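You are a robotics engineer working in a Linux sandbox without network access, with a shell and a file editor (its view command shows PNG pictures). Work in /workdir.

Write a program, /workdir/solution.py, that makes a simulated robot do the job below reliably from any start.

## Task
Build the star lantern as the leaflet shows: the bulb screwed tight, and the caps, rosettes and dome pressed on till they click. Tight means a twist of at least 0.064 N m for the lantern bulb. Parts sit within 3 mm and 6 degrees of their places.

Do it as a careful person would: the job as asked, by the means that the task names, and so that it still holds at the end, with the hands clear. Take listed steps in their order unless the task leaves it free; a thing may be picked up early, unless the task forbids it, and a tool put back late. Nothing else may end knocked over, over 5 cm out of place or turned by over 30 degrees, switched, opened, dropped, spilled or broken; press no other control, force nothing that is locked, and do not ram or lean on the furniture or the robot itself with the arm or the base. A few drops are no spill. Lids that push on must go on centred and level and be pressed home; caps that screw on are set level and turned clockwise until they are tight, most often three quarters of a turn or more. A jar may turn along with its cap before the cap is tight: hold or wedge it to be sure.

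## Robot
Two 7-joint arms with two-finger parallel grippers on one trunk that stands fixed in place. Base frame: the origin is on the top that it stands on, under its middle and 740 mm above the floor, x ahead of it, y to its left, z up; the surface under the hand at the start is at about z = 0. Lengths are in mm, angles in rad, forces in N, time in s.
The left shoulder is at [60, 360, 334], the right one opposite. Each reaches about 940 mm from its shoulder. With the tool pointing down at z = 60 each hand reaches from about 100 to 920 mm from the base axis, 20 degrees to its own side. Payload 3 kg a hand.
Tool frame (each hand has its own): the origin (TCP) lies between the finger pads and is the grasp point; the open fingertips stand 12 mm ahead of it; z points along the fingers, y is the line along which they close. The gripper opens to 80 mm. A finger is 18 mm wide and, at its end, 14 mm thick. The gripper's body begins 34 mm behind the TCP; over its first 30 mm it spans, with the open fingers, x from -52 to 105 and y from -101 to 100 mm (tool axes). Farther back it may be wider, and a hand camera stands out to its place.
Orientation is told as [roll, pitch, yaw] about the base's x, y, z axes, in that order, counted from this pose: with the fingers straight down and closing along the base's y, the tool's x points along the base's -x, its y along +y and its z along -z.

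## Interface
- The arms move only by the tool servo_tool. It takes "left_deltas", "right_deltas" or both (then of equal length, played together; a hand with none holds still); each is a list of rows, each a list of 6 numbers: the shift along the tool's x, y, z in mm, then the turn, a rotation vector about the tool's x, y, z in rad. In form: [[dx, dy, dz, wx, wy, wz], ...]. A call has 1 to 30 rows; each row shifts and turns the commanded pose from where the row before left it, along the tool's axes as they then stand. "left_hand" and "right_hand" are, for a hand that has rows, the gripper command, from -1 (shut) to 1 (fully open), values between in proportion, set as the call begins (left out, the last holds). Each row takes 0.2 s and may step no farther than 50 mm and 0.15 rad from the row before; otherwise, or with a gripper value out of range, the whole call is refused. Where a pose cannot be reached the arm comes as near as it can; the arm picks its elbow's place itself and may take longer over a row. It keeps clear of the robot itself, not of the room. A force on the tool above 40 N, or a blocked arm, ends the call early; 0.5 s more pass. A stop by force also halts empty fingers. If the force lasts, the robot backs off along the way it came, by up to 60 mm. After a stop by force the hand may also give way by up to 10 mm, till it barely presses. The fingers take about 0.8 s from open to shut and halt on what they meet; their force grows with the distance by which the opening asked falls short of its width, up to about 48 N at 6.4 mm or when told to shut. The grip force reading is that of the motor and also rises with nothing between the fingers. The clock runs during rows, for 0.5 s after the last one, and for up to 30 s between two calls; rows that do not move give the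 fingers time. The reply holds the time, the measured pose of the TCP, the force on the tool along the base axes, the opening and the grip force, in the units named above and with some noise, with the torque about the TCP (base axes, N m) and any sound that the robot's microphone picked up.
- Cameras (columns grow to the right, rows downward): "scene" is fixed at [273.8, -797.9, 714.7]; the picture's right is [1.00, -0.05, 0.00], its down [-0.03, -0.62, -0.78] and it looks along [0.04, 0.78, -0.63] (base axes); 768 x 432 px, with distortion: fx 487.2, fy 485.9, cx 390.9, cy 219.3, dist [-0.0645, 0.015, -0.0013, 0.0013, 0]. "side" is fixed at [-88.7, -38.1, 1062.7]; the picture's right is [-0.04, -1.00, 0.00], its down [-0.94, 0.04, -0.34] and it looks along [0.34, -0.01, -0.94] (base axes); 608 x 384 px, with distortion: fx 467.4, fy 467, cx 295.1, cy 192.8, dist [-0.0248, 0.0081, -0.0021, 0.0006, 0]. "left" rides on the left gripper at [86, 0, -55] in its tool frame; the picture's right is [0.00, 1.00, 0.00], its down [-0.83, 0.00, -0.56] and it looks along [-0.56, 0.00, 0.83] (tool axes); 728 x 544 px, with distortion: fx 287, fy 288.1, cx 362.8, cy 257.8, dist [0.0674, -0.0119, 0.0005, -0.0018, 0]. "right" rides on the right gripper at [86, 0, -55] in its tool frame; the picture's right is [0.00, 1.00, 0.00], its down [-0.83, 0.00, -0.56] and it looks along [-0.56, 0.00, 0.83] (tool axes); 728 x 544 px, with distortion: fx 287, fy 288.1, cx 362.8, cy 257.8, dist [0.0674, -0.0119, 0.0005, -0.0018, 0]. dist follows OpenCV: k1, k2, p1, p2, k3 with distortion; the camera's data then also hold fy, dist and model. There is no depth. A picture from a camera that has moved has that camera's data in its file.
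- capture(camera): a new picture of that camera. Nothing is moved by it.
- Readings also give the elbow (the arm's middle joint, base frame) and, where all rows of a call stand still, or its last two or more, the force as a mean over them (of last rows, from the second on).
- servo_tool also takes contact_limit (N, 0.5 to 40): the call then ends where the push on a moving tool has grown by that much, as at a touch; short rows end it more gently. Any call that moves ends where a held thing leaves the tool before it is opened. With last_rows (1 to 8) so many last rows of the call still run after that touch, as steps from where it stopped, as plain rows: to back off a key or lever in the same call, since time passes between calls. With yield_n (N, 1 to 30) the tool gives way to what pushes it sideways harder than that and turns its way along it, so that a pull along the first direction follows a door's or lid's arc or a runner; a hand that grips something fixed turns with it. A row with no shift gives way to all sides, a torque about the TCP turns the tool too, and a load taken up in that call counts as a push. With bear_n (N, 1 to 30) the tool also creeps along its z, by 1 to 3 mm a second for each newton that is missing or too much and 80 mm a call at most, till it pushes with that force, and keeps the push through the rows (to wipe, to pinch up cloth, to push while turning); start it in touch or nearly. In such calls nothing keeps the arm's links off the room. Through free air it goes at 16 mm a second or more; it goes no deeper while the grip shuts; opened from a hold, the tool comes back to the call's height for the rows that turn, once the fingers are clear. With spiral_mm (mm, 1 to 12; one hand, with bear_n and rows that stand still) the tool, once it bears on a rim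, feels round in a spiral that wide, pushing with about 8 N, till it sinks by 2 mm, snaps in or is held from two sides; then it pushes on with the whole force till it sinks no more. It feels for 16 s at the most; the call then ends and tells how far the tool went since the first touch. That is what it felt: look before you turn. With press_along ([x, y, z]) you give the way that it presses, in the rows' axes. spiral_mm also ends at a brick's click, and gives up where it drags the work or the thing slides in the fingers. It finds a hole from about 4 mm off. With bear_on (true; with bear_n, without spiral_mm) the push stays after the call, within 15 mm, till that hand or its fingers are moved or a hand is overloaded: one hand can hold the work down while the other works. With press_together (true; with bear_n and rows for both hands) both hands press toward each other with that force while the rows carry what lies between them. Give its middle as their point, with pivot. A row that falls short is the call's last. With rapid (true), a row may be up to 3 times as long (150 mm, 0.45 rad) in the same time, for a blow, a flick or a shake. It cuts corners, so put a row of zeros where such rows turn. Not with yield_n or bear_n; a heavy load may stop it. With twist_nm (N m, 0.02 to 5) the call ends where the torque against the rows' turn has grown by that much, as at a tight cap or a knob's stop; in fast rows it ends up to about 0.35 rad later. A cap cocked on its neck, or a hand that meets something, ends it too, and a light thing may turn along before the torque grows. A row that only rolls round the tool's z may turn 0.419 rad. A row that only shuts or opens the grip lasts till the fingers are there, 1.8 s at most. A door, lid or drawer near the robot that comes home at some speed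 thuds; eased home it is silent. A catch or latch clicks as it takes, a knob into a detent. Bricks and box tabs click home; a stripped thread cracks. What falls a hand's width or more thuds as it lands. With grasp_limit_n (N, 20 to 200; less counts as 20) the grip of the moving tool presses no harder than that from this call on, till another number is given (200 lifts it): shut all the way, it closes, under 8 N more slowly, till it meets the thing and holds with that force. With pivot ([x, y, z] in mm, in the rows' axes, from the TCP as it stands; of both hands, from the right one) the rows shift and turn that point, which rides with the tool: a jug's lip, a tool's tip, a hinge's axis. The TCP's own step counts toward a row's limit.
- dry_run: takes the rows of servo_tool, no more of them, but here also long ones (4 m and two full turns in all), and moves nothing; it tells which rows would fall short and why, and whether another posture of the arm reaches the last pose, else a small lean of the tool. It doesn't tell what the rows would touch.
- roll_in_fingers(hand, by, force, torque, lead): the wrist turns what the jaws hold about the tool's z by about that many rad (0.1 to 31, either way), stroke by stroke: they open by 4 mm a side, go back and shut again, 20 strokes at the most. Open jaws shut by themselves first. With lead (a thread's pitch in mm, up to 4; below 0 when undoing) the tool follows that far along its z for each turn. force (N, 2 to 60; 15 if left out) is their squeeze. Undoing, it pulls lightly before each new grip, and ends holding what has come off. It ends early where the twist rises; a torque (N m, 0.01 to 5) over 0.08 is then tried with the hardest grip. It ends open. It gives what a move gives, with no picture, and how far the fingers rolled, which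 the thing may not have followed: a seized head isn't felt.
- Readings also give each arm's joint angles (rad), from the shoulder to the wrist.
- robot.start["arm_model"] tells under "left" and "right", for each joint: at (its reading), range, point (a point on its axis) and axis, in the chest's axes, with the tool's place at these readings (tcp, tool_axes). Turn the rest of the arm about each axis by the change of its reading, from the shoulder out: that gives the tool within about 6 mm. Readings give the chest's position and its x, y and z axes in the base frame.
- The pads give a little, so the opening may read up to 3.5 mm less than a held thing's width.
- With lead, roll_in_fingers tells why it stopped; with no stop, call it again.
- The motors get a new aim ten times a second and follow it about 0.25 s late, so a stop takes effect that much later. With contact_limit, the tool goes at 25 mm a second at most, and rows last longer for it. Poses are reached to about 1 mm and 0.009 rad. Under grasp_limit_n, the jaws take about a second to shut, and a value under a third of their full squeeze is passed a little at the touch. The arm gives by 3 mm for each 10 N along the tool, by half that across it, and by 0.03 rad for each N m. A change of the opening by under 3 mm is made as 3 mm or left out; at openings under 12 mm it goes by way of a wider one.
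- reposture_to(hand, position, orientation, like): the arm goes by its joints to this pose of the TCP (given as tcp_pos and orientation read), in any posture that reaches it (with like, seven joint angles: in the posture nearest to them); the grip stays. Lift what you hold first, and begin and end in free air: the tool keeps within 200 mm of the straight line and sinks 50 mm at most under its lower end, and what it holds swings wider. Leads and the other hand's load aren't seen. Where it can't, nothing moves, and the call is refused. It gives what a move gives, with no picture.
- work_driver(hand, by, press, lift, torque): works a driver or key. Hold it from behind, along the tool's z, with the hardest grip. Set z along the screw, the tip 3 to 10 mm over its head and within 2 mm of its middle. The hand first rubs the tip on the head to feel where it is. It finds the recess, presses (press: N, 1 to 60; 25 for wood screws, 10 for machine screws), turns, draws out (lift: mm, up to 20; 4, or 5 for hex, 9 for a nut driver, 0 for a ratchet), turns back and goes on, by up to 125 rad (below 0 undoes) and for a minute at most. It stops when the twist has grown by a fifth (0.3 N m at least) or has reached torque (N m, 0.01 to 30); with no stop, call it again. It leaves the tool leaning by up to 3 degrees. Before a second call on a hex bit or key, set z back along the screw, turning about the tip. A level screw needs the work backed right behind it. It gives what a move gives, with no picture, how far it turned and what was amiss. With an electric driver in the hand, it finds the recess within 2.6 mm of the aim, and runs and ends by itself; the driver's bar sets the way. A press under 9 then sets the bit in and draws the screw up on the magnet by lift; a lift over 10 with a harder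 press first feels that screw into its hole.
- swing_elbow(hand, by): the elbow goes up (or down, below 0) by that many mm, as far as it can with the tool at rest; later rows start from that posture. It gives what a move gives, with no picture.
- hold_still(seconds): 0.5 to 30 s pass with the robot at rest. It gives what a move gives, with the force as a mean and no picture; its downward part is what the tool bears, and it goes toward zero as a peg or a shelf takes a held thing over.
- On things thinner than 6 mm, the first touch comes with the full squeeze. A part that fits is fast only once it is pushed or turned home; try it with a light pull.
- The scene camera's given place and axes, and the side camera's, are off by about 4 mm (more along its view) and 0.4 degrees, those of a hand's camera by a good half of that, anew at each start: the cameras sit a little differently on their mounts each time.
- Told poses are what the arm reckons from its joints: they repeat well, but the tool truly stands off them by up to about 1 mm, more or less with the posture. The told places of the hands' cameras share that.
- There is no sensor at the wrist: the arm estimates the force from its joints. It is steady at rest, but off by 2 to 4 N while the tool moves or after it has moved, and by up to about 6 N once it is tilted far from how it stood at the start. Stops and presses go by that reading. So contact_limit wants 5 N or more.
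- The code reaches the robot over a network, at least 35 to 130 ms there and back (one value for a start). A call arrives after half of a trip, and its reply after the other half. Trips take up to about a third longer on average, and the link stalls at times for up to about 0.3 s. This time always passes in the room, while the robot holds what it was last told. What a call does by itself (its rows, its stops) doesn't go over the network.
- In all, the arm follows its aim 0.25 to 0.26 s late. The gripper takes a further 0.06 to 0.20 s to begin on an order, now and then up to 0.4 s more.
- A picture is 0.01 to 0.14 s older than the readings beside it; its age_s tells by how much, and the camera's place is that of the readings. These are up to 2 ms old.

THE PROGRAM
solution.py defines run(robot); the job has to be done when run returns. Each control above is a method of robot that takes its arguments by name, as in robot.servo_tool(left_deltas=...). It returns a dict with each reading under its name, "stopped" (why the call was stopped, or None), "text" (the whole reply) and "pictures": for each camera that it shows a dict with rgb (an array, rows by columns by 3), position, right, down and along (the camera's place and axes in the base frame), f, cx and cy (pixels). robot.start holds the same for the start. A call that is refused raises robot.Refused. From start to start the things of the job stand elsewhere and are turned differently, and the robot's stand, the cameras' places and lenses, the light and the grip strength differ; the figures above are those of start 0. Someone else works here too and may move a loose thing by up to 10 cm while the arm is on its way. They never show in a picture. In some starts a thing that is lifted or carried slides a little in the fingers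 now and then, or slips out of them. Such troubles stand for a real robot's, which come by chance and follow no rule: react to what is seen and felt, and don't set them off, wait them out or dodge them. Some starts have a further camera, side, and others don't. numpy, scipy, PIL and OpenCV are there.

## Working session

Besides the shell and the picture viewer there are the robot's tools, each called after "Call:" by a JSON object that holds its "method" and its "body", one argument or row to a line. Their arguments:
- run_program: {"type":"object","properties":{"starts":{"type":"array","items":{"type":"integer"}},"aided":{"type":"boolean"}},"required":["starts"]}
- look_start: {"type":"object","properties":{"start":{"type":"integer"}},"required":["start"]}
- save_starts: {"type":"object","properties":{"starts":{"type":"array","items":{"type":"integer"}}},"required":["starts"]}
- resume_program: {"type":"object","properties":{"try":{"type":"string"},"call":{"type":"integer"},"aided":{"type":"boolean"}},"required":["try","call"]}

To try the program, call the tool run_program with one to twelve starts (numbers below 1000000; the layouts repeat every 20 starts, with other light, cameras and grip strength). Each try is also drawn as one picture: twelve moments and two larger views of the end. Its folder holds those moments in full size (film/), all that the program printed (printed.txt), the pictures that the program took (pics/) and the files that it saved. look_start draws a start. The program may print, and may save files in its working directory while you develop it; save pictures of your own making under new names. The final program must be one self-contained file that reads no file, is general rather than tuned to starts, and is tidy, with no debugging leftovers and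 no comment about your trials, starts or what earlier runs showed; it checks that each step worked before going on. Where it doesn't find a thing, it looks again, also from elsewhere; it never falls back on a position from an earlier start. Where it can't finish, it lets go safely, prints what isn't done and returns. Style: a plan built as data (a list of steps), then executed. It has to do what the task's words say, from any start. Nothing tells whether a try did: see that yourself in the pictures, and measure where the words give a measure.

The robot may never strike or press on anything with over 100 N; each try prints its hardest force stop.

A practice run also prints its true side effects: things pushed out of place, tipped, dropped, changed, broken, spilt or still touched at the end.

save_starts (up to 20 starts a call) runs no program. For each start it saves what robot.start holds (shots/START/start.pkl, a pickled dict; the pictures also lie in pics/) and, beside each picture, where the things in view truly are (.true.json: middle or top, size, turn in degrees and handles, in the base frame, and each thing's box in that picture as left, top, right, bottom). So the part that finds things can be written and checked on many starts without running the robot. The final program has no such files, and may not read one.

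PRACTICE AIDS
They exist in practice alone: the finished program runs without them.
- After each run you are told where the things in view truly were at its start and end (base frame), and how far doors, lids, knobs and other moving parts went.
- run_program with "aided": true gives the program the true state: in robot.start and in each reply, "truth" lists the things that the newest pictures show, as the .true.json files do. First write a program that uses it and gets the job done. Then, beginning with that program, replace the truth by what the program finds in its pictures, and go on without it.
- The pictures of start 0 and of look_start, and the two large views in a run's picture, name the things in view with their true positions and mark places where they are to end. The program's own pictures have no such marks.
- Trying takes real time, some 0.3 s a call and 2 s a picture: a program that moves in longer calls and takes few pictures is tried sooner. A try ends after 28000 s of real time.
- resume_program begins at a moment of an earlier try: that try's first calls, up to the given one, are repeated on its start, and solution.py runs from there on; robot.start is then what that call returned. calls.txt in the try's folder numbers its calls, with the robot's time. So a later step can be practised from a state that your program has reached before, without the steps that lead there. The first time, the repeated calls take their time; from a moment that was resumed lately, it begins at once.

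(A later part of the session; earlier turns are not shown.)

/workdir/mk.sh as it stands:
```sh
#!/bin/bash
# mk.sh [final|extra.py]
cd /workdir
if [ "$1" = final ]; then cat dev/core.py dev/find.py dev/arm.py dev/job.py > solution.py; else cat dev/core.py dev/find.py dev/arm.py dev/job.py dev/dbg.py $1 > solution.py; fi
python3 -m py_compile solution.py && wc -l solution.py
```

```bash
cd /workdir && sed -n 1,300p dev/job.py
```

```text
# --------------------------------------------------------------------------- the job

# seat: the part's pose on the frame. clear: how far over its seat it is free of everything.
# rest: how far over its seat it may come to rest once it is on its peg or in its socket.
# side: the arm that fetches it. fasten: what is done once it has been lowered to its seat.
Step = namedtuple("Step", "name part seat clear rest side fasten")

ATTEMPTS = 14
CARRY_Z = 62
STEEPEST_SEATING = np.radians(37)
MARGIN_COSTS = {2: 1.2, 5: .4, 9: 0}


class Job:
    """The two arms and what is known about the table."""

    def __init__(self, robot):
        self.robot = robot
        self.arms = {side: Arm(robot, side) for side in ("right", "left")}
        self.frame = self.ground = self.astray = None
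        self.leaflet, self.loose, self.done, self.failed_grasps = [], [], [], []

    # What is where

    def lantern(self, left_out=None):
        """The frame with the parts that are on it."""
        parts = [solid for step in self.done if step is not left_out for solid in placed(step.part.shape, step.seat)]
        return placed(FRAME + parts, self.frame)

    def scenery(self):
        return self.lantern() + placed(LOOP, self.frame) + self.leaflet

    def solids(self, *left_out):
        """All that stands on the table, without the loose parts at these poses."""
        return self.scenery() + [solid for part, pose in self.loose if not any(pose is other for other in left_out)
                                 for solid in placed(part.shape, pose)]

    def obstacles(self, *left_out):
        return Obstacles(self.ground, self.solids(*left_out) + POST)

    def follow_frame(self, view, hiding=(), search=False):
        """Brings the frame's pose up to date. With search, it may have been moved far."""
        pose = fit_frame([view], self.frame, self.lantern()[len(FRAME):] + list(hiding))
        if pose is None and search:
            pose = find_frame(view, hiding)
            if pose is not None:
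                turned = turn_to_loop([view], pose)
                change = yaw_of(self.frame) - yaw_of(pose)
                pose = pose @ upright(0, 0, 0, change - wrap(change, TURN / 5)) if turned is None else turned
        if pose is not None:
            self.frame = pose
        return pose is not None

    @staticmethod
    def lookouts(arm):
        """Aims from which the camera looks straight down, first on the arm's own tray."""
        places = ((420, 280, 0), (400, 60, 0), (400, 470, 0), (520, 330, .3), (330, 160, -.7))
        return [np.array([x, arm.sign * y, 300, arm.sign * yaw, .6]) for x, y, yaw in places]

    def look_round(self, arm, lookout):
        """Looks at the table. Returns the view and whether the frame was seen."""
        self.travel(arm, lookout, opening=None if arm.load else 80)
        view = arm.look()
        frame_seen = self.follow_frame(view, arm.carried(), search=True)
        self.ground = Ground(view, self.scenery() + arm.carried())
        return view, frame_seen

    def survey(self, arm, lookout):
        """Looks at the table and returns the loose parts that it shows."""
        found = find_parts(self.look_round(arm, lookout)[0], self.ground, self.scenery() + arm.carried())
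        self.loose = found + [(part, pose) for part, pose in self.loose if not self.ground.seen[cell_of(pose[:2, 3])]
                              and all(norm(pose[:2, 3] - other[:2, 3]) > 20 for _, other in found)]
        return found

    def look_from(self, arm, aims):
        """Views from those of the aims that the hand can get to."""
        views = []
        for aim in map(arm.outward, np.array(aims)):
            way = self.route(arm, self.obstacles(), hand_points(80), arm.aim, aim)
            if way and arm.reaches(way):
                arm.go(way, opening=80)
                views.append(arm.look())
        return views

    def get_bearings(self):
        """Finds the frame, its loop and the leaflet."""
        for arm in self.arms.values():
            arm.go([np.r_[arm.aim[:2], 350, arm.aim[3:]]])
        self.park(self.arms["left"])
        views = []
        for lookouts in zip(*(self.lookouts(arm) for arm in self.arms.values())):
            for arm, lookout in zip(self.arms.values(), lookouts):
                arm.go([lookout], opening=80)
                arm.balance_colours()
                views.append(arm.look())
                self.park(arm)
            for view in views[::-1]:
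                pose = find_frame(view)
                self.frame = None if pose is None else turn_to_loop(views, pose)
                if self.frame is not None:
                    self.leaflet = find_leaflet(views, self.frame)
                    self.ground = Ground(view, self.scenery())
                    return
        raise Setback("the frame and its loop weren't found")

    def calibrate(self, arm):
        """Learns how the camera sits on the hand by looking at the frame from several sides."""
        for lookout in self.lookouts(arm):
            if self.look_round(arm, lookout)[1]:
                break
        middle = self.frame[:2, 3]
        views = self.look_from(arm, [[*middle + (60, 0), 250, 0, .3]] + [
            [*middle + polar(30, yaw), 115, yaw, 0] for yaw in np.array([0, -1.3, -2.6]) * arm.sign])
        if len(views) < 2:
            raise Setback("the frame can't be looked at closely")
        flat = upright(*middle, 0, yaw_of(self.frame))
        found = fit(views, FRAME, flat, (5, 5, 0, .003, .003, .1), self.lantern()[len(FRAME):],
                    (9, 9, 6, 4, 3, 3), (3, 3, 3, .005, .005, .005))
        if found.share < .65:
            raise Setback("the frame didn't look the same from all sides")
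        self.frame, arm.mount, arm.calibrated = found.pose, found.mount, True

    # Getting about

    @staticmethod
    def route(arm, obstacles, points, start, goal):
        """The lowest clear way up from start, across, and down to goal. None if there is none."""
        hang = max(aim[2] - apply(aim_pose(aim), points)[:, 2].min() for aim in (start, goal))
        for height in CARRY_Z + hang + np.array([0, 25, 60, 130, 220]):
            first, last = (arm.outward(np.r_[aim[:2], max(aim[2], height), aim[3:]]) for aim in (start, goal))
            across = [arm.outward(aim) for aim in line(first, last)]
            ends = line(start, first, 10) + line(last, goal, 10)
            fine = [aim for pair in zip([first] + across, across) for aim in line(*pair, 12, .08)]
            if obstacles.margin(points, fine, headroom=8) >= 9 and obstacles.margin(points, ends):
                return [first, *across, goal]
        return None

    def travel(self, arm, goal, obstacles=None, opening=None):
        points = hand_points(max(opening or 0, arm.opening), arm.load)
        way = self.route(arm, obstacles or self.obstacles(), points, arm.aim, goal)
        arm.go(way or [arm.outward(np.r_[aim[:2], 320, aim[3:]]) for aim in (arm.aim, goal)] + [goal], opening=opening)

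    def other_than(self, arm):
        return self.arms["right" if arm.side == "left" else "left"]

    def park(self, arm):
        goal = np.array([340, arm.sign * 570, 330, 0, 0])
        if norm(arm.aim - goal) > 10:
            if arm.aim[2] < 280:
                self.travel(arm, goal)
            else:
                arm.go([arm.outward(aim) for aim in line(arm.aim, goal)])

    # Choosing a grasp

    def awkwardness(self, arm, aim):
        """The cost of a grasp for a twisted wrist, a cramped elbow and earlier failures of its like."""
        failures = sum(norm(aim[:3] - other[:3]) < 20 and norm(aim[3:] - other[3:]) < .4 for other in self.failed_grasps)
        return .25 * abs(arm.twist(aim)) + max(0, 225 - arm.stretch(raised(aim, 25))) / 20 + failures

    def grasps(self, arm, part, pose, obstacles):
        """Aims at which the hand can grip a standing part, as (cost, aim). A steep hand may stay a little short."""
        points, choices = hand_points(part.width + FINGER_PLAY), []
        stances = [(lean, 0) for lean in LEANS] + [(lean, 6) for lean in LEANS[-3:]]
        for lean, short in stances[:1] if part is BULB else stances:
            for yaw in yaw_of(pose) + np.arange(0, TURN - .01, TURN / (10 if part is ROSETTE else 20)):
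                place = pose[:3, 3] + (*polar(short, yaw), part.tips + tip_drop(lean))
                aim = arm.aim_for(aim_pose([*place, yaw, lean]))
                if arm.may_reach(aim) and (lean == 0 or abs(arm.twist(aim)) < 1.25):
                    margin = obstacles.margin(points, [aim])
                    if margin:
                        choices.append((3 * lean + short / 12 + MARGIN_COSTS[margin] + self.awkwardness(arm, aim), aim))
        return choices

    def pinches(self, arm, part, pose, obstacles):
        """Ways to pinch a part however it lies, as (cost, hover, aim, width), the best for righting it first."""
        points, choices = apply(pose, skin(part.shape)), []
        offsets = [(x, 0, z) for x in (0, -4, 4, -7, 7) for z in (0, 4, 7, 9, 10.5)]
        anchors = apply(pose, np.outer((.2, .5, .75), (0, 0, part.top)))
        for yaw in np.arctan2(pose[1, 2], pose[0, 2]) + np.arange(24) * TURN / 24:
            for lean in PINCH_LEANS:
                axes = aim_pose([0, 0, 0, yaw, lean])
                turned, tilt = points @ axes[:3, :3], righting_lean(axes.T @ pose)[1]
                for place in (anchor @ axes[:3, :3] - offset for anchor in anchors for offset in offsets):
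                    pinch = judge_pinch(turned - place)
                    if pinch:
                        middle, width, cost = pinch
                        aim = arm.aim_for(axes @ make_pose(place + (0, middle, 0)))
                        hover = arm.aim_for(axes @ make_pose((place[0], place[1] + middle, turned[:, 2].min() - 17)))
                        cost += 3 * max(tilt, .15) + .5 * abs(lean) + self.awkwardness(arm, aim)
                        choices.append((cost, hover, aim, width))
        clear = []
        for cost, hover, aim, width in choices:
            margin = arm.may_reach(aim) and obstacles.margin(hand_points(width + PINCH_PLAY), [aim], headroom=-1)
            if margin:
                clear.append((cost + MARGIN_COSTS[margin] / 2, hover, aim, width))
        return sorted(clear, key=lambda choice: choice[0])

    def seatings(self, arm, step, hold, obstacles):
        """Aims at which a part held so lies on its seat, the best first."""
        points, choices = hand_points(step.part.width + FINGER_PLAY), []
        for yaw in np.arange(step.part.turns) * TURN / step.part.turns:
            aim = arm.aim_for(self.frame @ step.seat @ upright(0, 0, 0, yaw) @ inv(hold))
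            natural = aim[4] < .15 or aim[4] < STEEPEST_SEATING and abs(arm.twist(aim)) < 1.25
            if natural and arm.may_reach(aim) and arm.stretch(raised(aim, step.clear)) > 225:
                margin = obstacles.margin(points, [aim], headroom=.5)
                if margin:
                    choices.append((.25 * abs(arm.twist(aim)) + MARGIN_COSTS[margin], aim))
        return sorted(choices, key=lambda choice: choice[0])

    def choose_grasp(self, arm, part, pose, obstacles, step=None):
        """The best grasp with its way there: if possible, one from which the step's seat can be reached."""
        choices = []
        for cost, aim in self.grasps(arm, part, pose, obstacles):
            choices.append((cost + 4, aim, False))
            seatings = self.seatings(arm, step, inv(aim_pose(aim)) @ pose, obstacles) if step else []
            choices += [(cost + more, aim, True) for more, _ in seatings[:1]]
        points, out_of_reach = hand_points(part.width + FINGER_PLAY), []
        for _, aim, to_seat in sorted(choices, key=lambda choice: choice[0]):
            if len(out_of_reach) < 40 and not any(aim is other for other in out_of_reach):
                hover = raised(aim, part.top - part.tips + 6)
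                outlook = arm.outward(np.r_[hover[:2] + polar(50 * (aim[4] < .3), aim[3]), 105, aim[3:]])
                ways = [self.route(arm, obstacles, points, *ends) for ends in ((arm.aim, outlook), (outlook, hover))]
                inward = np.r_[polar(-5, arm.azimuth(aim)), 0, 0, 0]
                if not (all(ways) and arm.reaches(*ways, [hover + inward], [aim + inward])):
                    out_of_reach.append(aim)
                elif not to_seat or self.way_to_seat(arm, step, Load(part, inv(aim_pose(aim)) @ pose), hover, obstacles):
                    return aim, ways
        return None

    def way_to_seat(self, arm, step, load, start, obstacles):
        """A way from start to just over the step's seat for a hand with that load. None if there is none."""
        for _, aim in self.seatings(arm, step, load.pose, obstacles)[:6]:
            way = self.route(arm, obstacles, hand_points(load.part.width, load), start, raised(aim, step.clear))
            if way and arm.reaches(way, [aim]):
                return way
        return None

    # Handling parts

    def find(self, arm, part):
        """The poses of the loose parts of a kind, the easiest to reach first."""
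        for lookout in self.lookouts(arm):
            poses = [pose for other, pose in self.survey(arm, lookout) if other is part]
            if poses:
                return sorted(poses, key=lambda pose: -norm(pose[:2, 3] - arm.shoulder[:2]))
        self.astray = part
        raise Setback("no %s was found" % part.name)

    def forget(self, part, pose):
        """Takes a part off the map. It counts as astray until it is fastened or put down."""
        self.loose, self.astray = [found for found in self.loose if found[1] is not pose], part

    def grip(self, arm, part, pose, grasp):
        """Moves in on a part from close by, shuts the fingers on it and lifts it."""
        self.failed_grasps.append(grasp)
        if arm.creep(grasp) > 3:
            raise Setback("the fingers met something beside the %s" % part.name)
        arm.shut(part.squeeze)
        if abs(arm.opening - part.width) > 3.5:
            raise Setback("the fingers didn't close on the %s" % part.name)
        arm.load = Load(part, inv(arm.pose) @ pose)
        arm.go([raised(arm.aim, part.top - part.tips + 6)], stride=10)
        self.failed_grasps.pop()

    def pick(self, arm, part, pose, grasp, ways):
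        """Takes a standing part, after two closer looks on the way to it."""
        self.forget(part, pose)
        others, hand, views = self.solids(), inv(pose) @ aim_pose(grasp), []

        def look_again(guess, reaches):
            views.append(arm.look())
            found = fit(views, part.shape, guess, (6, 6, 1, 0, 0, .1 * (part.turns < 20)), others, reaches)
            coloured = part.paint == WHITE or coverage(views[-1], part.shape, found.pose, part.paint, others)[0] > .5
            if found.share < .5 or not coloured:
                raise Setback("the %s isn't where it was" % part.name)
            return found.pose

        arm.go(ways[0], opening=part.width + FINGER_PLAY)
        pose = look_again(pose, WIDE_REACHES)
        correction = arm.aim_for(pose @ hand) - grasp
        arm.approach([aim + correction for aim in ways[1]], stride=20)
        pose = look_again(pose, WIDE_REACHES[1:])
        grasp = arm.aim_for(pose @ hand)
        arm.go([np.r_[grasp[:2], arm.aim[2], grasp[3:]]])
        self.grip(arm, part, pose, grasp)
        arm.load.pose[1, 3] = 0

    def set_down(self, arm):
        """Puts the load on bare table as upright as it goes, where the hand can take it again from above."""
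        part, hold = arm.load
        obstacles, points = self.obstacles(), hand_points(part.width + FINGER_PLAY, arm.load)
        lean = righting_lean(hold)[0]
        height = -apply(aim_pose([0, 0, 0, 0, lean]), points)[:, 2].min()
        room = cv2.distanceTransform(self.ground.bare.astype(np.uint8), cv2.DIST_L2, 5)
        spots = (np.argwhere(room[::10, ::10] > 30) * 10)[:, ::-1] + MAP_CORNER
        spots = spots[np.abs(norm(spots - arm.shoulder[:2], axis=1) - 440) < 130]
        for spot in sorted(spots, key=lambda spot: norm(spot - arm.aim[:2]) - 8 * min(room[cell_of(spot)], 60))[:200]:
            aim = np.r_[spot, height, arm.azimuth(spot), lean]
            if obstacles.margin(points, [raised(aim, 2), np.r_[spot, height + 20, aim[3], 0]]) >= 9:
```

```bash
cd /workdir && sed -n 300,560p dev/job.py; cat dev/dbg.py; cat dev/x6.py; cat lg.sh pv.sh
```

```text
            if obstacles.margin(points, [raised(aim, 2), np.r_[spot, height + 20, aim[3], 0]]) >= 9:
                way = self.route(arm, obstacles, points, arm.aim, raised(aim, 20))
                if way and arm.reaches(way, [aim]):
                    arm.approach(way)
                    arm.lower(height - 4, limit=6, stride=2)
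                    self.release(arm, part)
                    self.astray = None
                    return
        raise Setback("there is no room to put the %s down" % part.name)

    def rescue(self, arm, part, pose):
        """Takes a part from however it lies and puts it on bare table, turned toward upright."""
        self.forget(part, pose)
        obstacles = self.obstacles()
        for _, hover, aim, width in self.pinches(arm, part, pose, obstacles)[:150]:
            points = hand_points(width + PINCH_PLAY)
            free = obstacles.margin(points, line(hover, aim, 5), headroom=-1)
            way = free and self.route(arm, obstacles, points, arm.aim, hover)
            if way and arm.reaches(way, [aim]):
                arm.approach(way, opening=width + PINCH_PLAY)
                self.grip(arm, part._replace(width=width, squeeze=25), pose, aim)
                self.set_down(arm)
                self.astray = part
                return
        raise Setback("the %s can't be gripped where it is" % part.name)

    def find_stray(self, arm, part):
        """The pose of a part that got away, looked for first near the hand. None if it isn't seen."""
        near = arm.aim[:2]
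        ahead = arm.azimuth(near)
        for lookout in [arm.outward(np.r_[near + polar(50, ahead), 170, ahead, .6])] + self.lookouts(arm):
            spots = find_strays(self.look_round(arm, lookout)[0], self.ground, part, self.solids())
            for spot in sorted(spots, key=lambda spot: norm(spot - near))[:2]:
                views = self.look_from(arm, [[*spot, 75 + 1.3 * part.top, arm.azimuth(spot) + turn, 0]
                                             for turn in (-1.5, 1.5, 0)])
                if len(views) > 1:
                    self.follow_frame(views[-1])
                    pose = search_pose(views, part, spot, self.solids())
                    if pose is not None:
                        return pose
        return None

    def retrieve(self, arm):
        """Deals with the part that is astray. True if it had to be moved."""
        part = self.astray
        pose = None if part is BULB else self.find_stray(arm, part)
        if pose is None or pose[2, 2] > np.cos(.16) and pose[2, 3] < TRAY_Z + 5:
            self.astray = None
            return False
        self.rescue(arm, part, pose)
        return True

    @staticmethod
    def release(arm, part):
        arm.open(part.width + FINGER_PLAY)
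        arm.go([raised(arm.aim, part.top - part.tips + 8)], stride=10)

    def fetch(self, arm, step):
        """Takes a part for the step. A neighbour that is in the hand's way is first put aside."""
        poses = self.find(arm, step.part)
        for pose in poses:
            choice = self.choose_grasp(arm, step.part, pose, self.obstacles(pose), step)
            if choice:
                return self.pick(arm, step.part, pose, *choice)
        neighbours = sorted(self.loose, key=lambda found: norm(found[1][:2, 3] - poses[0][:2, 3]))
        for part, pose in neighbours[1:5]:
            if self.choose_grasp(arm, step.part, poses[0], self.obstacles(poses[0], pose)):
                choice = self.choose_grasp(arm, part, pose, self.obstacles(pose))
                if choice:
                    self.pick(arm, part, pose, *choice)
                    return self.set_down(arm)
        if step.part is BULB:
            raise Setback("the bulb can't be gripped where it is")
        return self.rescue(arm, step.part, poses[0])

    def seat_aim(self, arm, step):
        """The aim nearest to the hand's yaw at which the load lies on its seat."""
        turns = np.arange(step.part.turns) * TURN / step.part.turns
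        aims = [arm.aim_for(self.frame @ step.seat @ upright(0, 0, 0, yaw) @ inv(arm.load.pose)) for yaw in turns]
        return min(aims, key=lambda aim: abs(aim[3] - arm.aim[3]))

    def bring(self, arm, step):
        """Carries the load over its seat. If this grip doesn't allow that, puts it down and returns False."""
        way = self.way_to_seat(arm, step, arm.load, arm.aim, self.obstacles())
        if way:
            arm.approach(way)
        elif step.part is not BULB:
            self.set_down(arm)
        return bool(way)

    def see_frame(self, arm):
        if not self.follow_frame(arm.look(), arm.carried()):
            raise Setback("the frame isn't where it was")

    def insert(self, arm, step):
        """Lines the load up by sight and lowers it onto its peg or into its socket."""
        self.see_frame(arm)
        goal = self.seat_aim(arm, step)
        arm.go([raised(goal, step.clear)])
        arm.lower(goal[2] - 2, stride=2)
        sunk = arm.clicks or arm.z - goal[2] < step.rest or arm.feel_for_hole()
        if not arm.clicks:
            self.see_frame(arm)
            if not sunk or norm(self.off_seat(arm, step)[:2]) > 4.5:
                raise Setback("the %s missed its seat" % step.name)

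    def off_seat(self, arm, step):
        """Where the load is, counted from its seat, if it hasn't slid in the fingers."""
        return (inv(self.frame @ step.seat) @ arm.pose @ arm.load.pose)[:3, 3]

    def feel_top(self, arm, step, opening=0):
        """Touches the top of the step's part with the fingertips. Returns how much too high it stands."""
        seat = self.frame @ step.seat
        obstacles, points = self.obstacles(), hand_points(opening)
        aims = [arm.aim_for(aim_pose([*seat[:2, 3], seat[2, 3] + step.part.top + 12.3, arm.aim[3] + turn, 0]))
                for turn in (0, .6, -.6, 1.2, -1.2, 1.8, -1.8)]
        for aim in aims:
            if arm.may_reach(aim) and obstacles.margin(points, [raised(aim, 10)]):
                arm.go([np.r_[arm.aim[:2], max(arm.aim[2], aim[2] + 16), arm.aim[3:]], raised(aim, 16)])
                arm.servo(STILL * 5, opening, grasp_limit_n=20)
                arm.lower(aim[2] - 4, limit=6, stride=1.5)
                return arm.z - aim[2]
        raise Setback("the top of the %s can't be reached" % step.name)

    # Fastening

    def screw(self, arm, step):
        """Turns the bulb in until it is tight."""
        arm.open(step.part.width + 8)
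        if not any(arm.roll(9, BULB_TORQUE) for _ in range(4)):
            raise Setback("the bulb doesn't get tight")
        self.release(arm, step.part)
        self.follow_frame(arm.look(), placed(step.part.shape, self.frame @ step.seat))
        if abs(self.feel_top(arm, step)) > 2.5:
            raise Setback("the bulb isn't down in its socket")
        arm.go([raised(arm.aim, 15)])

    def settle(self, arm, step):
        """Works a star point down between the ribs of its cell. In doubt, feels how high it lies."""
        for _ in range(2):
            if self.off_seat(arm, step)[2] > 2.5:
                arm.wiggle()
        doubtful = self.off_seat(arm, step)[2] > 2.5
        self.release(arm, step.part)
        if doubtful:
            if self.feel_top(arm, step, opening=12) > 2.5:
                raise Setback("the %s rests on the ribs" % step.name)
            arm.go([raised(arm.aim, 20)])

    def click(self, arm, step):
        """Presses a part home, first in the grip and then, if need be, with the fingertips."""
        seat_z = (self.frame @ step.seat)[2, 3]
        if arm.clicks == 0:
            arm.press(24, seat_z + step.part.tips + tip_drop(arm.aim[4]) - 2.5)
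        self.release(arm, step.part)
        for force in (30, 45):
            if arm.clicks == 0:
                self.feel_top(arm, step)
                arm.press(force, seat_z + step.part.top + 12 - 3)
                arm.go([raised(arm.aim, 15)])
        if arm.clicks == 0:
            raise Setback("the %s didn't click" % step.name)

    # Carrying out the plan

    def attempt(self, arm, step):
        """One go at a step. False if it only put a part down in a better place."""
        if not arm.calibrated:
            self.calibrate(arm)
        if arm.load:
            self.survey(arm, self.lookouts(arm)[0])
            if arm.load.part is not BULB:
                self.set_down(arm)
        elif not (self.astray and self.retrieve(arm)):
            self.fetch(arm, step)
        if not (arm.load and self.bring(arm, step)):
            return False
        arm.clicks = 0
        self.insert(arm, step)
        step.fasten(self, arm, step)
        return True

    @staticmethod
    def back_off(arm):
        """Gets the hand away from whatever it was doing."""
        if not arm.load:
            arm.open(min(80, arm.opening + FINGER_PLAY))
        arm.move([raised(arm.aim, 30), arm.outward(raised(arm.aim, 60))], stride=15)

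    def carry_out(self, step):
        """Works at a step until it is done. False if it can't be."""
        arm, self.failed_grasps = self.arms[step.side], []
        for _ in range(ATTEMPTS):
            try:
                self.park(self.other_than(arm))
                if self.attempt(arm, step):
                    self.done.append(step)
                    self.astray = None
                    return True
            except Setback as setback:
                print("%s: %s" % (step.name, setback))
                self.back_off(arm)
        return False

    def let_go(self):
        for arm in self.arms.values():
            if arm.load:
                self.set_down(arm)

    def look_over(self):
        """Looks at the lantern from above and strikes out the steps whose parts aren't in their places."""
        if self.done:
            arm = self.arms[self.done[-1].side]
            self.park(self.other_than(arm))
            view, _ = self.look_round(arm, arm.outward(np.r_[self.frame[:2, 3] + (70, 0), 200, 0, .6]))
            seen = [coverage(view, step.part.shape, self.frame @ step.seat, step.part.paint, self.lantern(step))
                    for step in self.done]
            self.done = [step for step, (share, area) in zip(self.done, seen) if share > .5 or area < 60]

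    def clear_hands(self):
        for arm in self.arms.values():
            self.park(arm)


def make_plan():
    """The leaflet's steps, in its order."""
    def on_peg(radius, fifths, z, yaw=0.0):
        return upright(0, 0, 0, fifths * TURN / 5) @ upright(radius, 0, z, yaw)

    plan = [Step("bulb", BULB, upright(0, 0, FLOOR_Z), 36, 8.5, "right", Job.screw)]
    plan += [Step(POINTS[k].name, POINTS[k], on_peg(TALL_PEG_RADIUS, k, FLOOR_Z), 39, 14, "left", Job.settle)
             for k in (0, 2, 4, 3, 1)]
    plan += [Step("cap %d" % (k + 1), CAP, on_peg(TALL_PEG_RADIUS, k, FLOOR_Z + 20), 19, 4, "right", Job.click)
             for k in range(5)]
    plan += [Step("rosette %d" % (k + 1), ROSETTE, on_peg(SHORT_PEG_RADIUS, k + .5, FLOOR_Z, TURN / 20), 21, 4,
                  "right", Job.click) for k in range(5)]
    return plan + [Step("dome", DOME, upright(0, 0, FLOOR_Z), 47, 4, "left", Job.click)]


def run(robot):
    plan, job = make_plan(), Job(robot)

    def build():
        job.get_bearings()
        for step in plan:
            if not job.carry_out(step):
                break

    for stage in (build, job.let_go, job.look_over, job.clear_hands):
        try:
            stage()
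        except Setback as setback:
            print(setback)
    done = [step.name for step in job.done]
    missing = [step.name for step in plan if step.name not in done]
    print("Not done: " + ", ".join(missing) if missing else "The lantern is built.")


# ---- development helpers
import pickle, re, time, traceback
LOG = open('log.txt', 'w')
np.set_printoptions(precision=2, suppress=True, linewidth=200)
def log(*a): print(re.sub(' +', ' ', ' '.join(map(str, a))).replace('[ ', '[').replace(' ]', ']'), file=LOG, flush=True)
STD = ('time', 'left_', 'right_', 'chest', 'left joints', 'right joints', 'stops so far')
def extra(rep): return ' | '.join(l for l in rep['text'].split('\n') if not l.startswith(STD)).replace('the force on the tool changed by as much as was asked; the commanded pose now lies on the row\'s line, as far along as the tool got', 'TOUCH')
def six(T): return np.r_[T[:3, 3], np.degrees(Rotation.from_matrix(T[:3, :3]).as_rotvec())]
N = [0]; LAST = [None]
_read = Arm.read
def read(self, reply):
    _read(self, reply)
    s = self.side
    log(f". #{N[0]} {reply['time']:.1f} {s[0]} {self.aim_for(self.pose)} w{self.opening} g{reply[s+'_finger_force']} F{np.array(reply[s+'_ft_force'])} {extra(reply)}")
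    return reply
Arm.read = read
_fit = fit
def fit(views, shape, pose, slack, *a, **k):
    r = _fit(views, shape, pose, slack, *a, **k)
    who = sys._getframe(1).f_code.co_name
    if who not in ('<genexpr>', 'find_parts'):
        log(f"~ #{N[0]} {who} {six(r.pose)} d{six(inv(pose) @ r.pose)} n{r.matched} s{r.share:.2f}")
    return r
import sys
def traced(name, show=lambda self, r, a: ''):
    f = getattr(Job, name); static = isinstance(Job.__dict__[name], staticmethod)
    def g(*a, **k):
        t = time.process_time(); log('>', name, *[x.name for x in a if isinstance(x, (Step, Part))])
        try: r = f(*a, **k)
        except Setback as e: log('! SETBACK', name, e); raise
        x = show(a[0], r, a)
        if x: log('<', name, x, f'cpu{time.process_time()-t:.1f}')
        return r
    setattr(Job, name, staticmethod(g) if static else g)
traced('survey', lambda s, r, a: ' '.join(f"{p.name[:3]}({T[0,3]:.0f},{T[1,3]:.0f})" for p, T in r))
traced('choose_grasp', lambda s, r, a: str(r and r[0]))
traced('off_seat', lambda s, r, a: str(r))
traced('find_stray', lambda s, r, a: 'None' if r is None else f"{apply(r, np.array([[14.6*(a[2].turns==1),0,a[2].top/2]]))[0]} tilt {np.degrees(np.arccos(r[2,2].clip(-1,1))):.0f}")
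traced('pinches', lambda s, r, a: f'{len(r)} ' + ' '.join(f'{c:.1f} {aim} w{w:.0f};' for c, _, aim, w in r[:2]))
traced('feel_top', lambda s, r, a: f'{r:.1f}')
traced('calibrate', lambda s, r, a: f'{six(a[1].mount)}')
traced('bring', lambda s, r, a: str(r))
for n in ('pick', 'set_down', 'insert', 'screw', 'settle', 'click', 'carry_out', 'rescue'): traced(n)
class Counted:
    def __init__(self, robot): self._r = robot
    def __getattr__(self, n):
        f = getattr(self._r, n)
        if n in ('start', 'Refused'): return f
        def g(**k):
            N[0] += 1
            try: r = f(**k)
            except self._r.Refused as e: log('! REFUSED', n, e); raise
            if n == 'dry_run' and 'every row' not in r['text']: log('? dry', r['text'][:140].replace('\n', ' '))
            return r
        return g
_run = run
def run(robot): _run(Counted(robot))

_shut = Arm.shut
_coverage = coverage
def coverage(*a):
    r = _coverage(*a)
    if sys._getframe(1).f_code.co_name == 'look_over': log('COVER', a[3], round(r[0], 2), r[1])
    return r
_search = search_pose
def search_pose(views, part, spot, known):
    r = _search(views, part, spot, known)
    T = LAST[0]; T = T['things'] if isinstance(T, dict) else T or []
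    t = min([t for t in T if 'centre' in t and part.name.split()[0] in t['name']], key=lambda t: norm(spot - t['centre'][:2]), default=None)
    log('SEARCH', part.name, spot, r is not None, 'true', t and (t['centre'], t['tilt']))
    pickle.dump(dict(part=part.name, spot=spot, known=known, pose=r, truth=t, views=[v.n for v in views]), open('search_%03d.pkl' % N[0], 'wb'))
    return r
_look = Arm.look
def look(self):
    reply = self.call("capture", camera=self.side); LAST[:] = [reply.get('truth')]
    view = View(reply["pictures"][self.side], self.mount, placed(finger_shape(self.opening), self.pose), self.gains)
    pickle.dump(dict(gains=self.gains, side=self.side, pose=self.pose, mount=self.mount, opening=self.opening, load=self.load and (self.load.part.name, self.load.pose), truth=reply.get('truth')), open('look_%03d.pkl' % N[0], 'wb'))
    if self.load and reply.get('truth'):
        P = self.pose @ self.load.pose
        c = apply(P, np.array([[14.6 * (self.load.part.turns == 1), 0, self.load.part.top / 2]]))[0]
        T = reply['truth']; T = T['things'] if isinstance(T, dict) and 'things' in T else T
        try:
            t = min([t for t in T if 'centre' in t], key=lambda t: norm(c - t['centre']))
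            if norm(c - t['centre']) < 30: log('T', N[0], t['name'], self.pose[:3, :3].T @ (t['centre'] - c), t['tilt'], t['yaw'], np.degrees(yaw_of(P)).round(1))
        except Exception as e: log('T?', e, str(T)[:300])
    view.n = N[0]
    return view
Arm.look = look

import os
S = int(os.getcwd().split('start')[-1]); rng = np.random.default_rng(S)
_seat_aim = Job.seat_aim
def seat_aim(self, arm, step):
    e = polar(rng.uniform(1.5, 3.2), rng.uniform(0, TURN)); log('INJECT', e)
    return _seat_aim(self, arm, step) + np.r_[e, 0, 0, 0]
Job.seat_aim = seat_aim
def things(robot):
    T = robot.hold_still(seconds=.5)['truth']
    return T['things'] if isinstance(T, dict) and 'things' in T else T
def drop(job, arm, step, k):
    job.fetch(arm, step)
    if not arm.load: return
    way = job.way_to_seat(arm, step, arm.load, arm.aim, job.obstacles())
    if not way: way = job.route(arm, job.obstacles(), hand_points(60, arm.load), arm.aim, arm.outward(np.r_[job.frame[:2, 3], 115, arm.aim[3:]]))
    j = int(rng.integers(max(1, len(way) // 3), len(way) - 2))
    part = arm.load.part
    arm.go(way[:j]); at = arm.aim; arm.load = None
    arm.move(way[j:j + 3][:len(way) - 1 - j], opening=part.width + 12)
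    state = dict(part=part.name, at=at, frame=job.frame, done=[s.name for s in job.done], loose=[(p.name, T) for p, T in job.loose], leaflet=job.leaflet, looks=[], close=[], side=arm.side)
    found = []
    for lookout in job.lookouts(arm)[:2]:
        job.travel(arm, lookout, opening=80); arm.look(); state['looks'].append(N[0]); found += things(job.robot)
    word = part.name.split()[0]
    found = [t for t in found if word in t['name'] and 'centre' in t and all(norm(np.array(t['centre'])[:2] - T[:2, 3]) > 20 for p, T in job.loose if p is part)
             and all(norm(np.array(t['centre']) - o) > 4 for o in SEEN) and all(norm(np.array(t['centre'])[:2] - (job.frame @ s.seat)[:2, 3]) > 3 for s in job.done)]
    t = min(found, key=lambda t: norm(at[:2] - t['centre'][:2])) if found else None
    spot = np.array(t['centre'][:2]) if t else at[:2]
    if t: SEEN.append(np.array(t['centre']))
    state['truth'] = t; spot = spot + rng.uniform(-8, 8, 2)
    msg = (part.name, at[:3].round(), 'r%.0f' % norm(spot - job.frame[:2, 3]), t and (t['centre'], t['tilt']))
    log('DROP', k, *msg); print(*msg)
    for yaw in arm.azimuth(spot) + np.array([0, -1.3, 1.3]):
        aim = arm.outward(np.r_[spot + polar(50, yaw), 115, yaw, 0])
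        way = job.route(arm, job.obstacles(), hand_points(80), arm.aim, aim)
        if way and arm.reaches(way):
            arm.go(way); arm.look(); state['close'].append(N[0])
    pickle.dump(state, open('drop_%d.pkl' % k, 'wb'))
SEEN = []
def run(robot):
    robot = Counted(robot); plan, job = make_plan(), Job(robot); job.get_bearings()
    build, drops = (plan[:3], plan[3:6] + plan[16:] + plan[8:11]) if S % 2 else (plan[:7] + plan[11:12], plan[7:11] + plan[12:15] + plan[16:])
    for step in build: job.carry_out(step)
    for k, step in enumerate(drops):
        arm = job.arms[step.side]
        try:
            for other in job.arms.values():
                if other is not arm: job.park(other)
            drop(job, arm, step, k)
        except Setback as e:
            print('setback', e); job.back_off(arm)
            if arm.load: arm.open(70)
#!/bin/bash
# lg.sh run_start [from-regex] [to-regex] : condensed log   (run_start like 012_start5)
f=$(ls -d /workdir/runs/$1* | head -1)/log.txt
awk -v a="$2" -v b="$3" 'a==""||$0~a{p=1} b!=""&&p&&$0~b{exit} p' $f | grep -v "^> \(survey\|choose_grasp\|off_seat\|find_stray\|pinches\|feel_top\|bring\|insert\)" | sed 's/ cpu[0-9.]*//;s/stopped in row [0-9]* ([a-z]* hand): //'
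#!/bin/bash
# pv.sh run cols scale n n n ... -> tmp/v.png montage of looks
cd /workdir; r=$1; c=$2; s=$3; shift 3
python3 - $r $c $s "$@" <<'P'
import sys; exec(open('/workdir/dev/off.py').read())
r,c,s,*ns=sys.argv[1:]; L=looks(r); c=int(c); s=float(s); ims=[]
for n in ns:
    im=cv2.imread(L[int(n)][0]+'.png'); im=cv2.resize(im,None,fx=s,fy=s,interpolation=cv2.INTER_CUBIC if s>1 else cv2.INTER_AREA)
    cv2.putText(im,n,(5,18),0,.6,(0,0,255),2); ims.append(im)
while len(ims)%c: ims.append(ims[0]*0)
cv2.imwrite('/workdir/tmp/v.png',np.vstack([np.hstack(ims[k:k+c]) for k in range(0,len(ims),c)]))
P
```

```bash
cd /workdir && ./mk.sh && ls runs | tail -8
```

```text
1461 solution.py
018_start8
018_start9
019_start0
019_start15
019_start17
019_start18
019_start19
019_start4
```

Call:
{"method": "run_program", "body": {
  "starts": [20,31,35,25],
  "aided": true
}}

```text
start 20: the program ran to its end; ended at 897 s after 559 calls; force stops 0; side effects: none; picture: runs/020_start20/film.png
truly, at the start (base frame, mm): lantern frame middle [285.0, 33.0, 22.0], turned -80.0 degrees; red star point middle [368.0, 286.0, 14.0], turned -76.0 degrees; yellow star point middle [186.0, 384.0, 14.0], turned -94.0 degrees; blue star point middle [359.0, 391.0, 14.0], turned -81.0 degrees; orange star point middle [204.0, 275.0, 14.0], turned -72.0 degrees; purple star point middle [272.0, 390.0, 14.0], turned -91.0 degrees; brass cap middle [235.0, -185.0, 13.0], turned -90.0 degrees; brass cap middle [185.0, -220.0, 13.0], turned -90.0 degrees; brass cap middle [232.0, -260.0, 13.0], turned -90.0 degrees; brass cap middle [185.0, -300.0, 13.0], turned -90.0 degrees; brass cap middle [235.0, -335.0, 13.0], turned -90.0 degrees; green rosette middle [370.0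, -188.0, 14.0], turned -90.0 degrees; green rosette middle [372.0, -258.0, 14.0], turned -73.0 degrees; green rosette middle [300.0, -190.0, 14.0], turned -56.0 degrees; green rosette middle [298.0, -260.0, 14.0], turned -39.0 degrees; green rosette middle [300.0, -330.0, 14.0], turned -22.0 degrees
truly, at the end (base frame, mm): lantern frame middle [284.0, 32.0, 22.0], turned -80.0 degrees; red star point middle [348.0, 43.0, 24.0], turned 10.0 degrees; yellow star point middle [286.0, 102.0, 24.0], turned 82.0 degrees; blue star point middle [210.0, 63.0, 24.0], turned 154.0 degrees; orange star point middle [225.0, -22.0, 24.0], turned -134.0 degrees; purple star point middle [311.0, -33.0, 24.0], turned -62.0 degrees; brass cap middle [333.0, 41.0, 43.0], turned -71.0 degrees; brass cap middle [224.0, 56.0, 43.0], turned -77.0 degrees; brass cap middle [284.0, 88.0, 43.0], turned -53.0 degrees; brass cap middle [303.0, -21.0, 43.0], turned -62.0 degrees; brass cap middle [236.0, -11.0, 43.0], turned -26.0 degrees; green rosette middle [335.0, 92.0, 24.0], turned 100.0 degrees; green rosette middle [235.0, 106.0, 24.0], turned -45.0 degrees; green rosette middle [191.0, 15.0, 24.0], turned 101.0 degrees; green rosette middle [264.0, -55.0, 24.0], turned -81.0 degrees; green rosette middle [353.0, -7.0, 24.0], turned 28.0 degrees
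The lantern is built.

start 31: the program ran to its end; ended at 1026 s after 620 calls; force stops 0; side effects: none; picture: runs/020_start31/film.png
truly, at the start (base frame, mm): lantern frame middle [335.0, -20.0, 22.0], turned -90.0 degrees; red star point middle [391.0, 248.0, 14.0], turned -77.0 degrees; yellow star point middle [210.0, 348.0, 14.0], turned -95.0 degrees; blue star point middle [384.0, 352.0, 14.0], turned -82.0 degrees; orange star point middle [227.0, 239.0, 14.0], turned -73.0 degrees; purple star point middle [296.0, 352.0, 14.0], turned -92.0 degrees; brass cap middle [240.0, -254.0, 13.0], turned -80.0 degrees; brass cap middle [197.0, -297.0, 13.0], turned -80.0 degrees; brass cap middle [250.0, -328.0, 13.0], turned -80.0 degrees; brass cap middle [211.0, -376.0, 13.0], turned -80.0 degrees; brass cap middle [266.0, -401.0, 13.0], turned -80.0 degrees; green rosette middle [374.0, -233.0, 14.0], turned -80.0 degrees; green rosette middle [388.0, -302.0, 14.0], turned -63.0 degrees; green rosette middle [305.0, -247.0, 14.0], turned -46.0 degrees; green rosette middle [315.0, -316.0, 14.0], turned -29.0 degrees; green rosette middle [330.0, -385.0, 14.0], turned -12.0 degrees
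truly, at the end (base frame, mm): lantern frame middle [334.0, -20.0, 22.0], turned -90.0 degrees; red star point middle [398.0, -20.0, 24.0], turned 0.0 degrees; yellow star point middle [347.0, 50.0, 24.0], turned 72.0 degrees; blue star point middle [267.0, 22.0, 24.0], turned 144.0 degrees; orange star point middle [267.0, -63.0, 24.0], turned -144.0 degrees; purple star point middle [348.0, -90.0, 24.0], turned -72.0 degrees; brass cap middle [343.0, 35.0, 43.0], turned -60.0 degrees; brass cap middle [343.0, -75.0, 43.0], turned -145.0 degrees; brass cap middle [278.0, 14.0, 43.0], turned -26.0 degrees; brass cap middle [279.0, -54.0, 43.0], turned -76.0 degrees; brass cap middle [383.0, -20.0, 43.0], turned -8.0 degrees; green rosette middle [395.0, 31.0, 24.0], turned -11.0 degrees; green rosette middle [299.0, 62.0, 24.0], turned -54.0 degrees; green rosette middle [299.0, -102.0, 24.0], turned -124.0 degrees; green rosette middle [395.0, -70.0, 24.0], turned 10.0 degrees; green rosette middle [239.0, -20.0, 24.0], turned 133.0 degrees
blue point: the blue point isn't where it was
yellow point: the yellow point rests on the ribs
yellow point: the yellow point left the fingers
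The lantern is built.

start 35: the program ran to its end; ended at 873 s after 553 calls; force stops 0; side effects: none; picture: runs/020_start35/film.png
truly, at the start (base frame, mm): lantern frame middle [333.0, -18.0, 22.0], turned -97.0 degrees; red star point middle [388.0, 250.0, 14.0], turned -79.0 degrees; yellow star point middle [212.0, 357.0, 14.0], turned -97.0 degrees; blue star point middle [385.0, 355.0, 14.0], turned -84.0 degrees; orange star point middle [224.0, 247.0, 14.0], turned -75.0 degrees; purple star point middle [297.0, 358.0, 14.0], turned -94.0 degrees; brass cap middle [257.0, -248.0, 13.0], turned -85.0 degrees; brass cap middle [210.0, -287.0, 13.0], turned -85.0 degrees; brass cap middle [261.0, -323.0, 13.0], turned -85.0 degrees; brass cap middle [218.0, -367.0, 13.0], turned -85.0 degrees; brass cap middle [271.0, -397.0, 13.0], turned -85.0 degrees; green rosette middle [392.0, -238.0, 14.0], turned -85.0 degrees; green rosette middle [400.0, -308.0, 14.0], turned -68.0 degrees; green rosette middle [322.0, -247.0, 14.0], turned -51.0 degrees; green rosette middle [327.0, -317.0, 14.0], turned -34.0 degrees; green rosette middle [335.0, -386.0, 14.0], turned -17.0 degrees
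truly, at the end (base frame, mm): lantern frame middle [332.0, -16.0, 22.0], turned -98.0 degrees; red star point middle [395.0, -24.0, 24.0], turned -7.0 degrees; yellow star point middle [355.0, 51.0, 24.0], turned 65.0 degrees; blue star point middle [271.0, 36.0, 24.0], turned 136.0 degrees; orange star point middle [260.0, -50.0, 24.0], turned -152.0 degrees; purple star point middle [338.0, -87.0, 24.0], turned -80.0 degrees; brass cap middle [382.0, -22.0, 43.0], turned -59.0 degrees; brass cap middle [273.0, -42.0, 43.0], turned -77.0 degrees; brass cap middle [282.0, 25.0, 43.0], turned -39.0 degrees; brass cap middle [335.0, -72.0, 43.0], turned -83.0 degrees; brass cap middle [349.0, 37.0, 43.0], turned -23.0 degrees; green rosette middle [400.0, 26.0, 24.0], turned -26.0 degrees; green rosette middle [309.0, 70.0, 24.0], turned -62.0 degrees; green rosette middle [239.0, -3.0, 24.0], turned -25.0 degrees; green rosette middle [386.0, -74.0, 24.0], turned 10.0 degrees; green rosette middle [287.0, -92.0, 24.0], turned 11.0 degrees
red point: the red point isn't where it was
The lantern is built.

start 25: the program ran to its end; ended at 2311 s after 1615 calls; force stops 0; side effects: none; picture: runs/020_start25/film.png
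truly, at the start (base frame, mm): lantern frame middle [310.0, -4.0, 22.0], turned -89.0 degrees; red star point middle [384.0, 241.0, 14.0], turned -93.0 degrees; yellow star point middle [239.0, 388.0, 14.0], turned -111.0 degrees; blue star point middle [407.0, 344.0, 14.0], turned -98.0 degrees; orange star point middle [224.0, 278.0, 14.0], turned -89.0 degrees; purple star point middle [322.0, 368.0, 14.0], turned -108.0 degrees; brass cap middle [256.0, -208.0, 13.0], turned -89.0 degrees; brass cap middle [206.0, -244.0, 13.0], turned -89.0 degrees; brass cap middle [254.0, -283.0, 13.0], turned -89.0 degrees; brass cap middle [208.0, -324.0, 13.0], turned -89.0 degrees; brass cap middle [259.0, -358.0, 13.0], turned -89.0 degrees; green rosette middle [391.0, -209.0, 14.0], turned -89.0 degrees; green rosette middle [394.0, -279.0, 14.0], turned -72.0 degrees; green rosette middle [321.0, -212.0, 14.0], turned -55.0 degrees; green rosette middle [320.0, -282.0, 14.0], turned -38.0 degrees; green rosette middle [323.0, -352.0, 14.0], turned -21.0 degrees
truly, at the end (base frame, mm): lantern frame middle [309.0, -9.0, 22.0], turned -87.0 degrees; red star point middle [373.0, -5.0, 24.0], turned 4.0 degrees; yellow star point middle [319.0, 62.0, 24.0], turned 75.0 degrees; blue star point middle [239.0, 31.0, 24.0], turned 147.0 degrees; orange star point middle [244.0, -55.0, 24.0], turned -140.0 degrees; purple star point middle [327.0, -76.0, 24.0], turned -69.0 degrees; brass cap middle [358.0, -6.0, 43.0], turned -74.0 degrees; brass cap middle [255.0, -45.0, 43.0], turned -75.0 degrees; brass cap middle [315.0, 47.0, 43.0], turned -46.0 degrees; brass cap middle [321.0, -63.0, 43.0], turned -142.0 degrees; brass cap middle [252.0, 23.0, 43.0], turned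 -17.0 degrees; green rosette middle [367.0, 45.0, 24.0], turned -88.0 degrees; green rosette middle [269.0, 71.0, 24.0], turned -52.0 degrees; green rosette middle [214.0, -13.0, 24.0], turned -13.0 degrees; green rosette middle [278.0, -92.0, 24.0], turned -51.0 degrees; green rosette middle [372.0, -56.0, 24.0], turned -16.0 degrees
dome: the dome left the fingers
dome: the dome can't be gripped where it is
dome: the dome missed its seat
dome: the dome isn't where it was
dome: the dome can't be gripped where it is
dome: the fingers didn't close on the dome
dome: the dome can't be gripped where it is
dome: the dome can't be gripped where it is
dome: the fingers didn't close on the dome
dome: the fingers didn't close on the dome
dome: the fingers didn't close on the dome
dome: the fingers didn't close on the dome
Not done: dome
```

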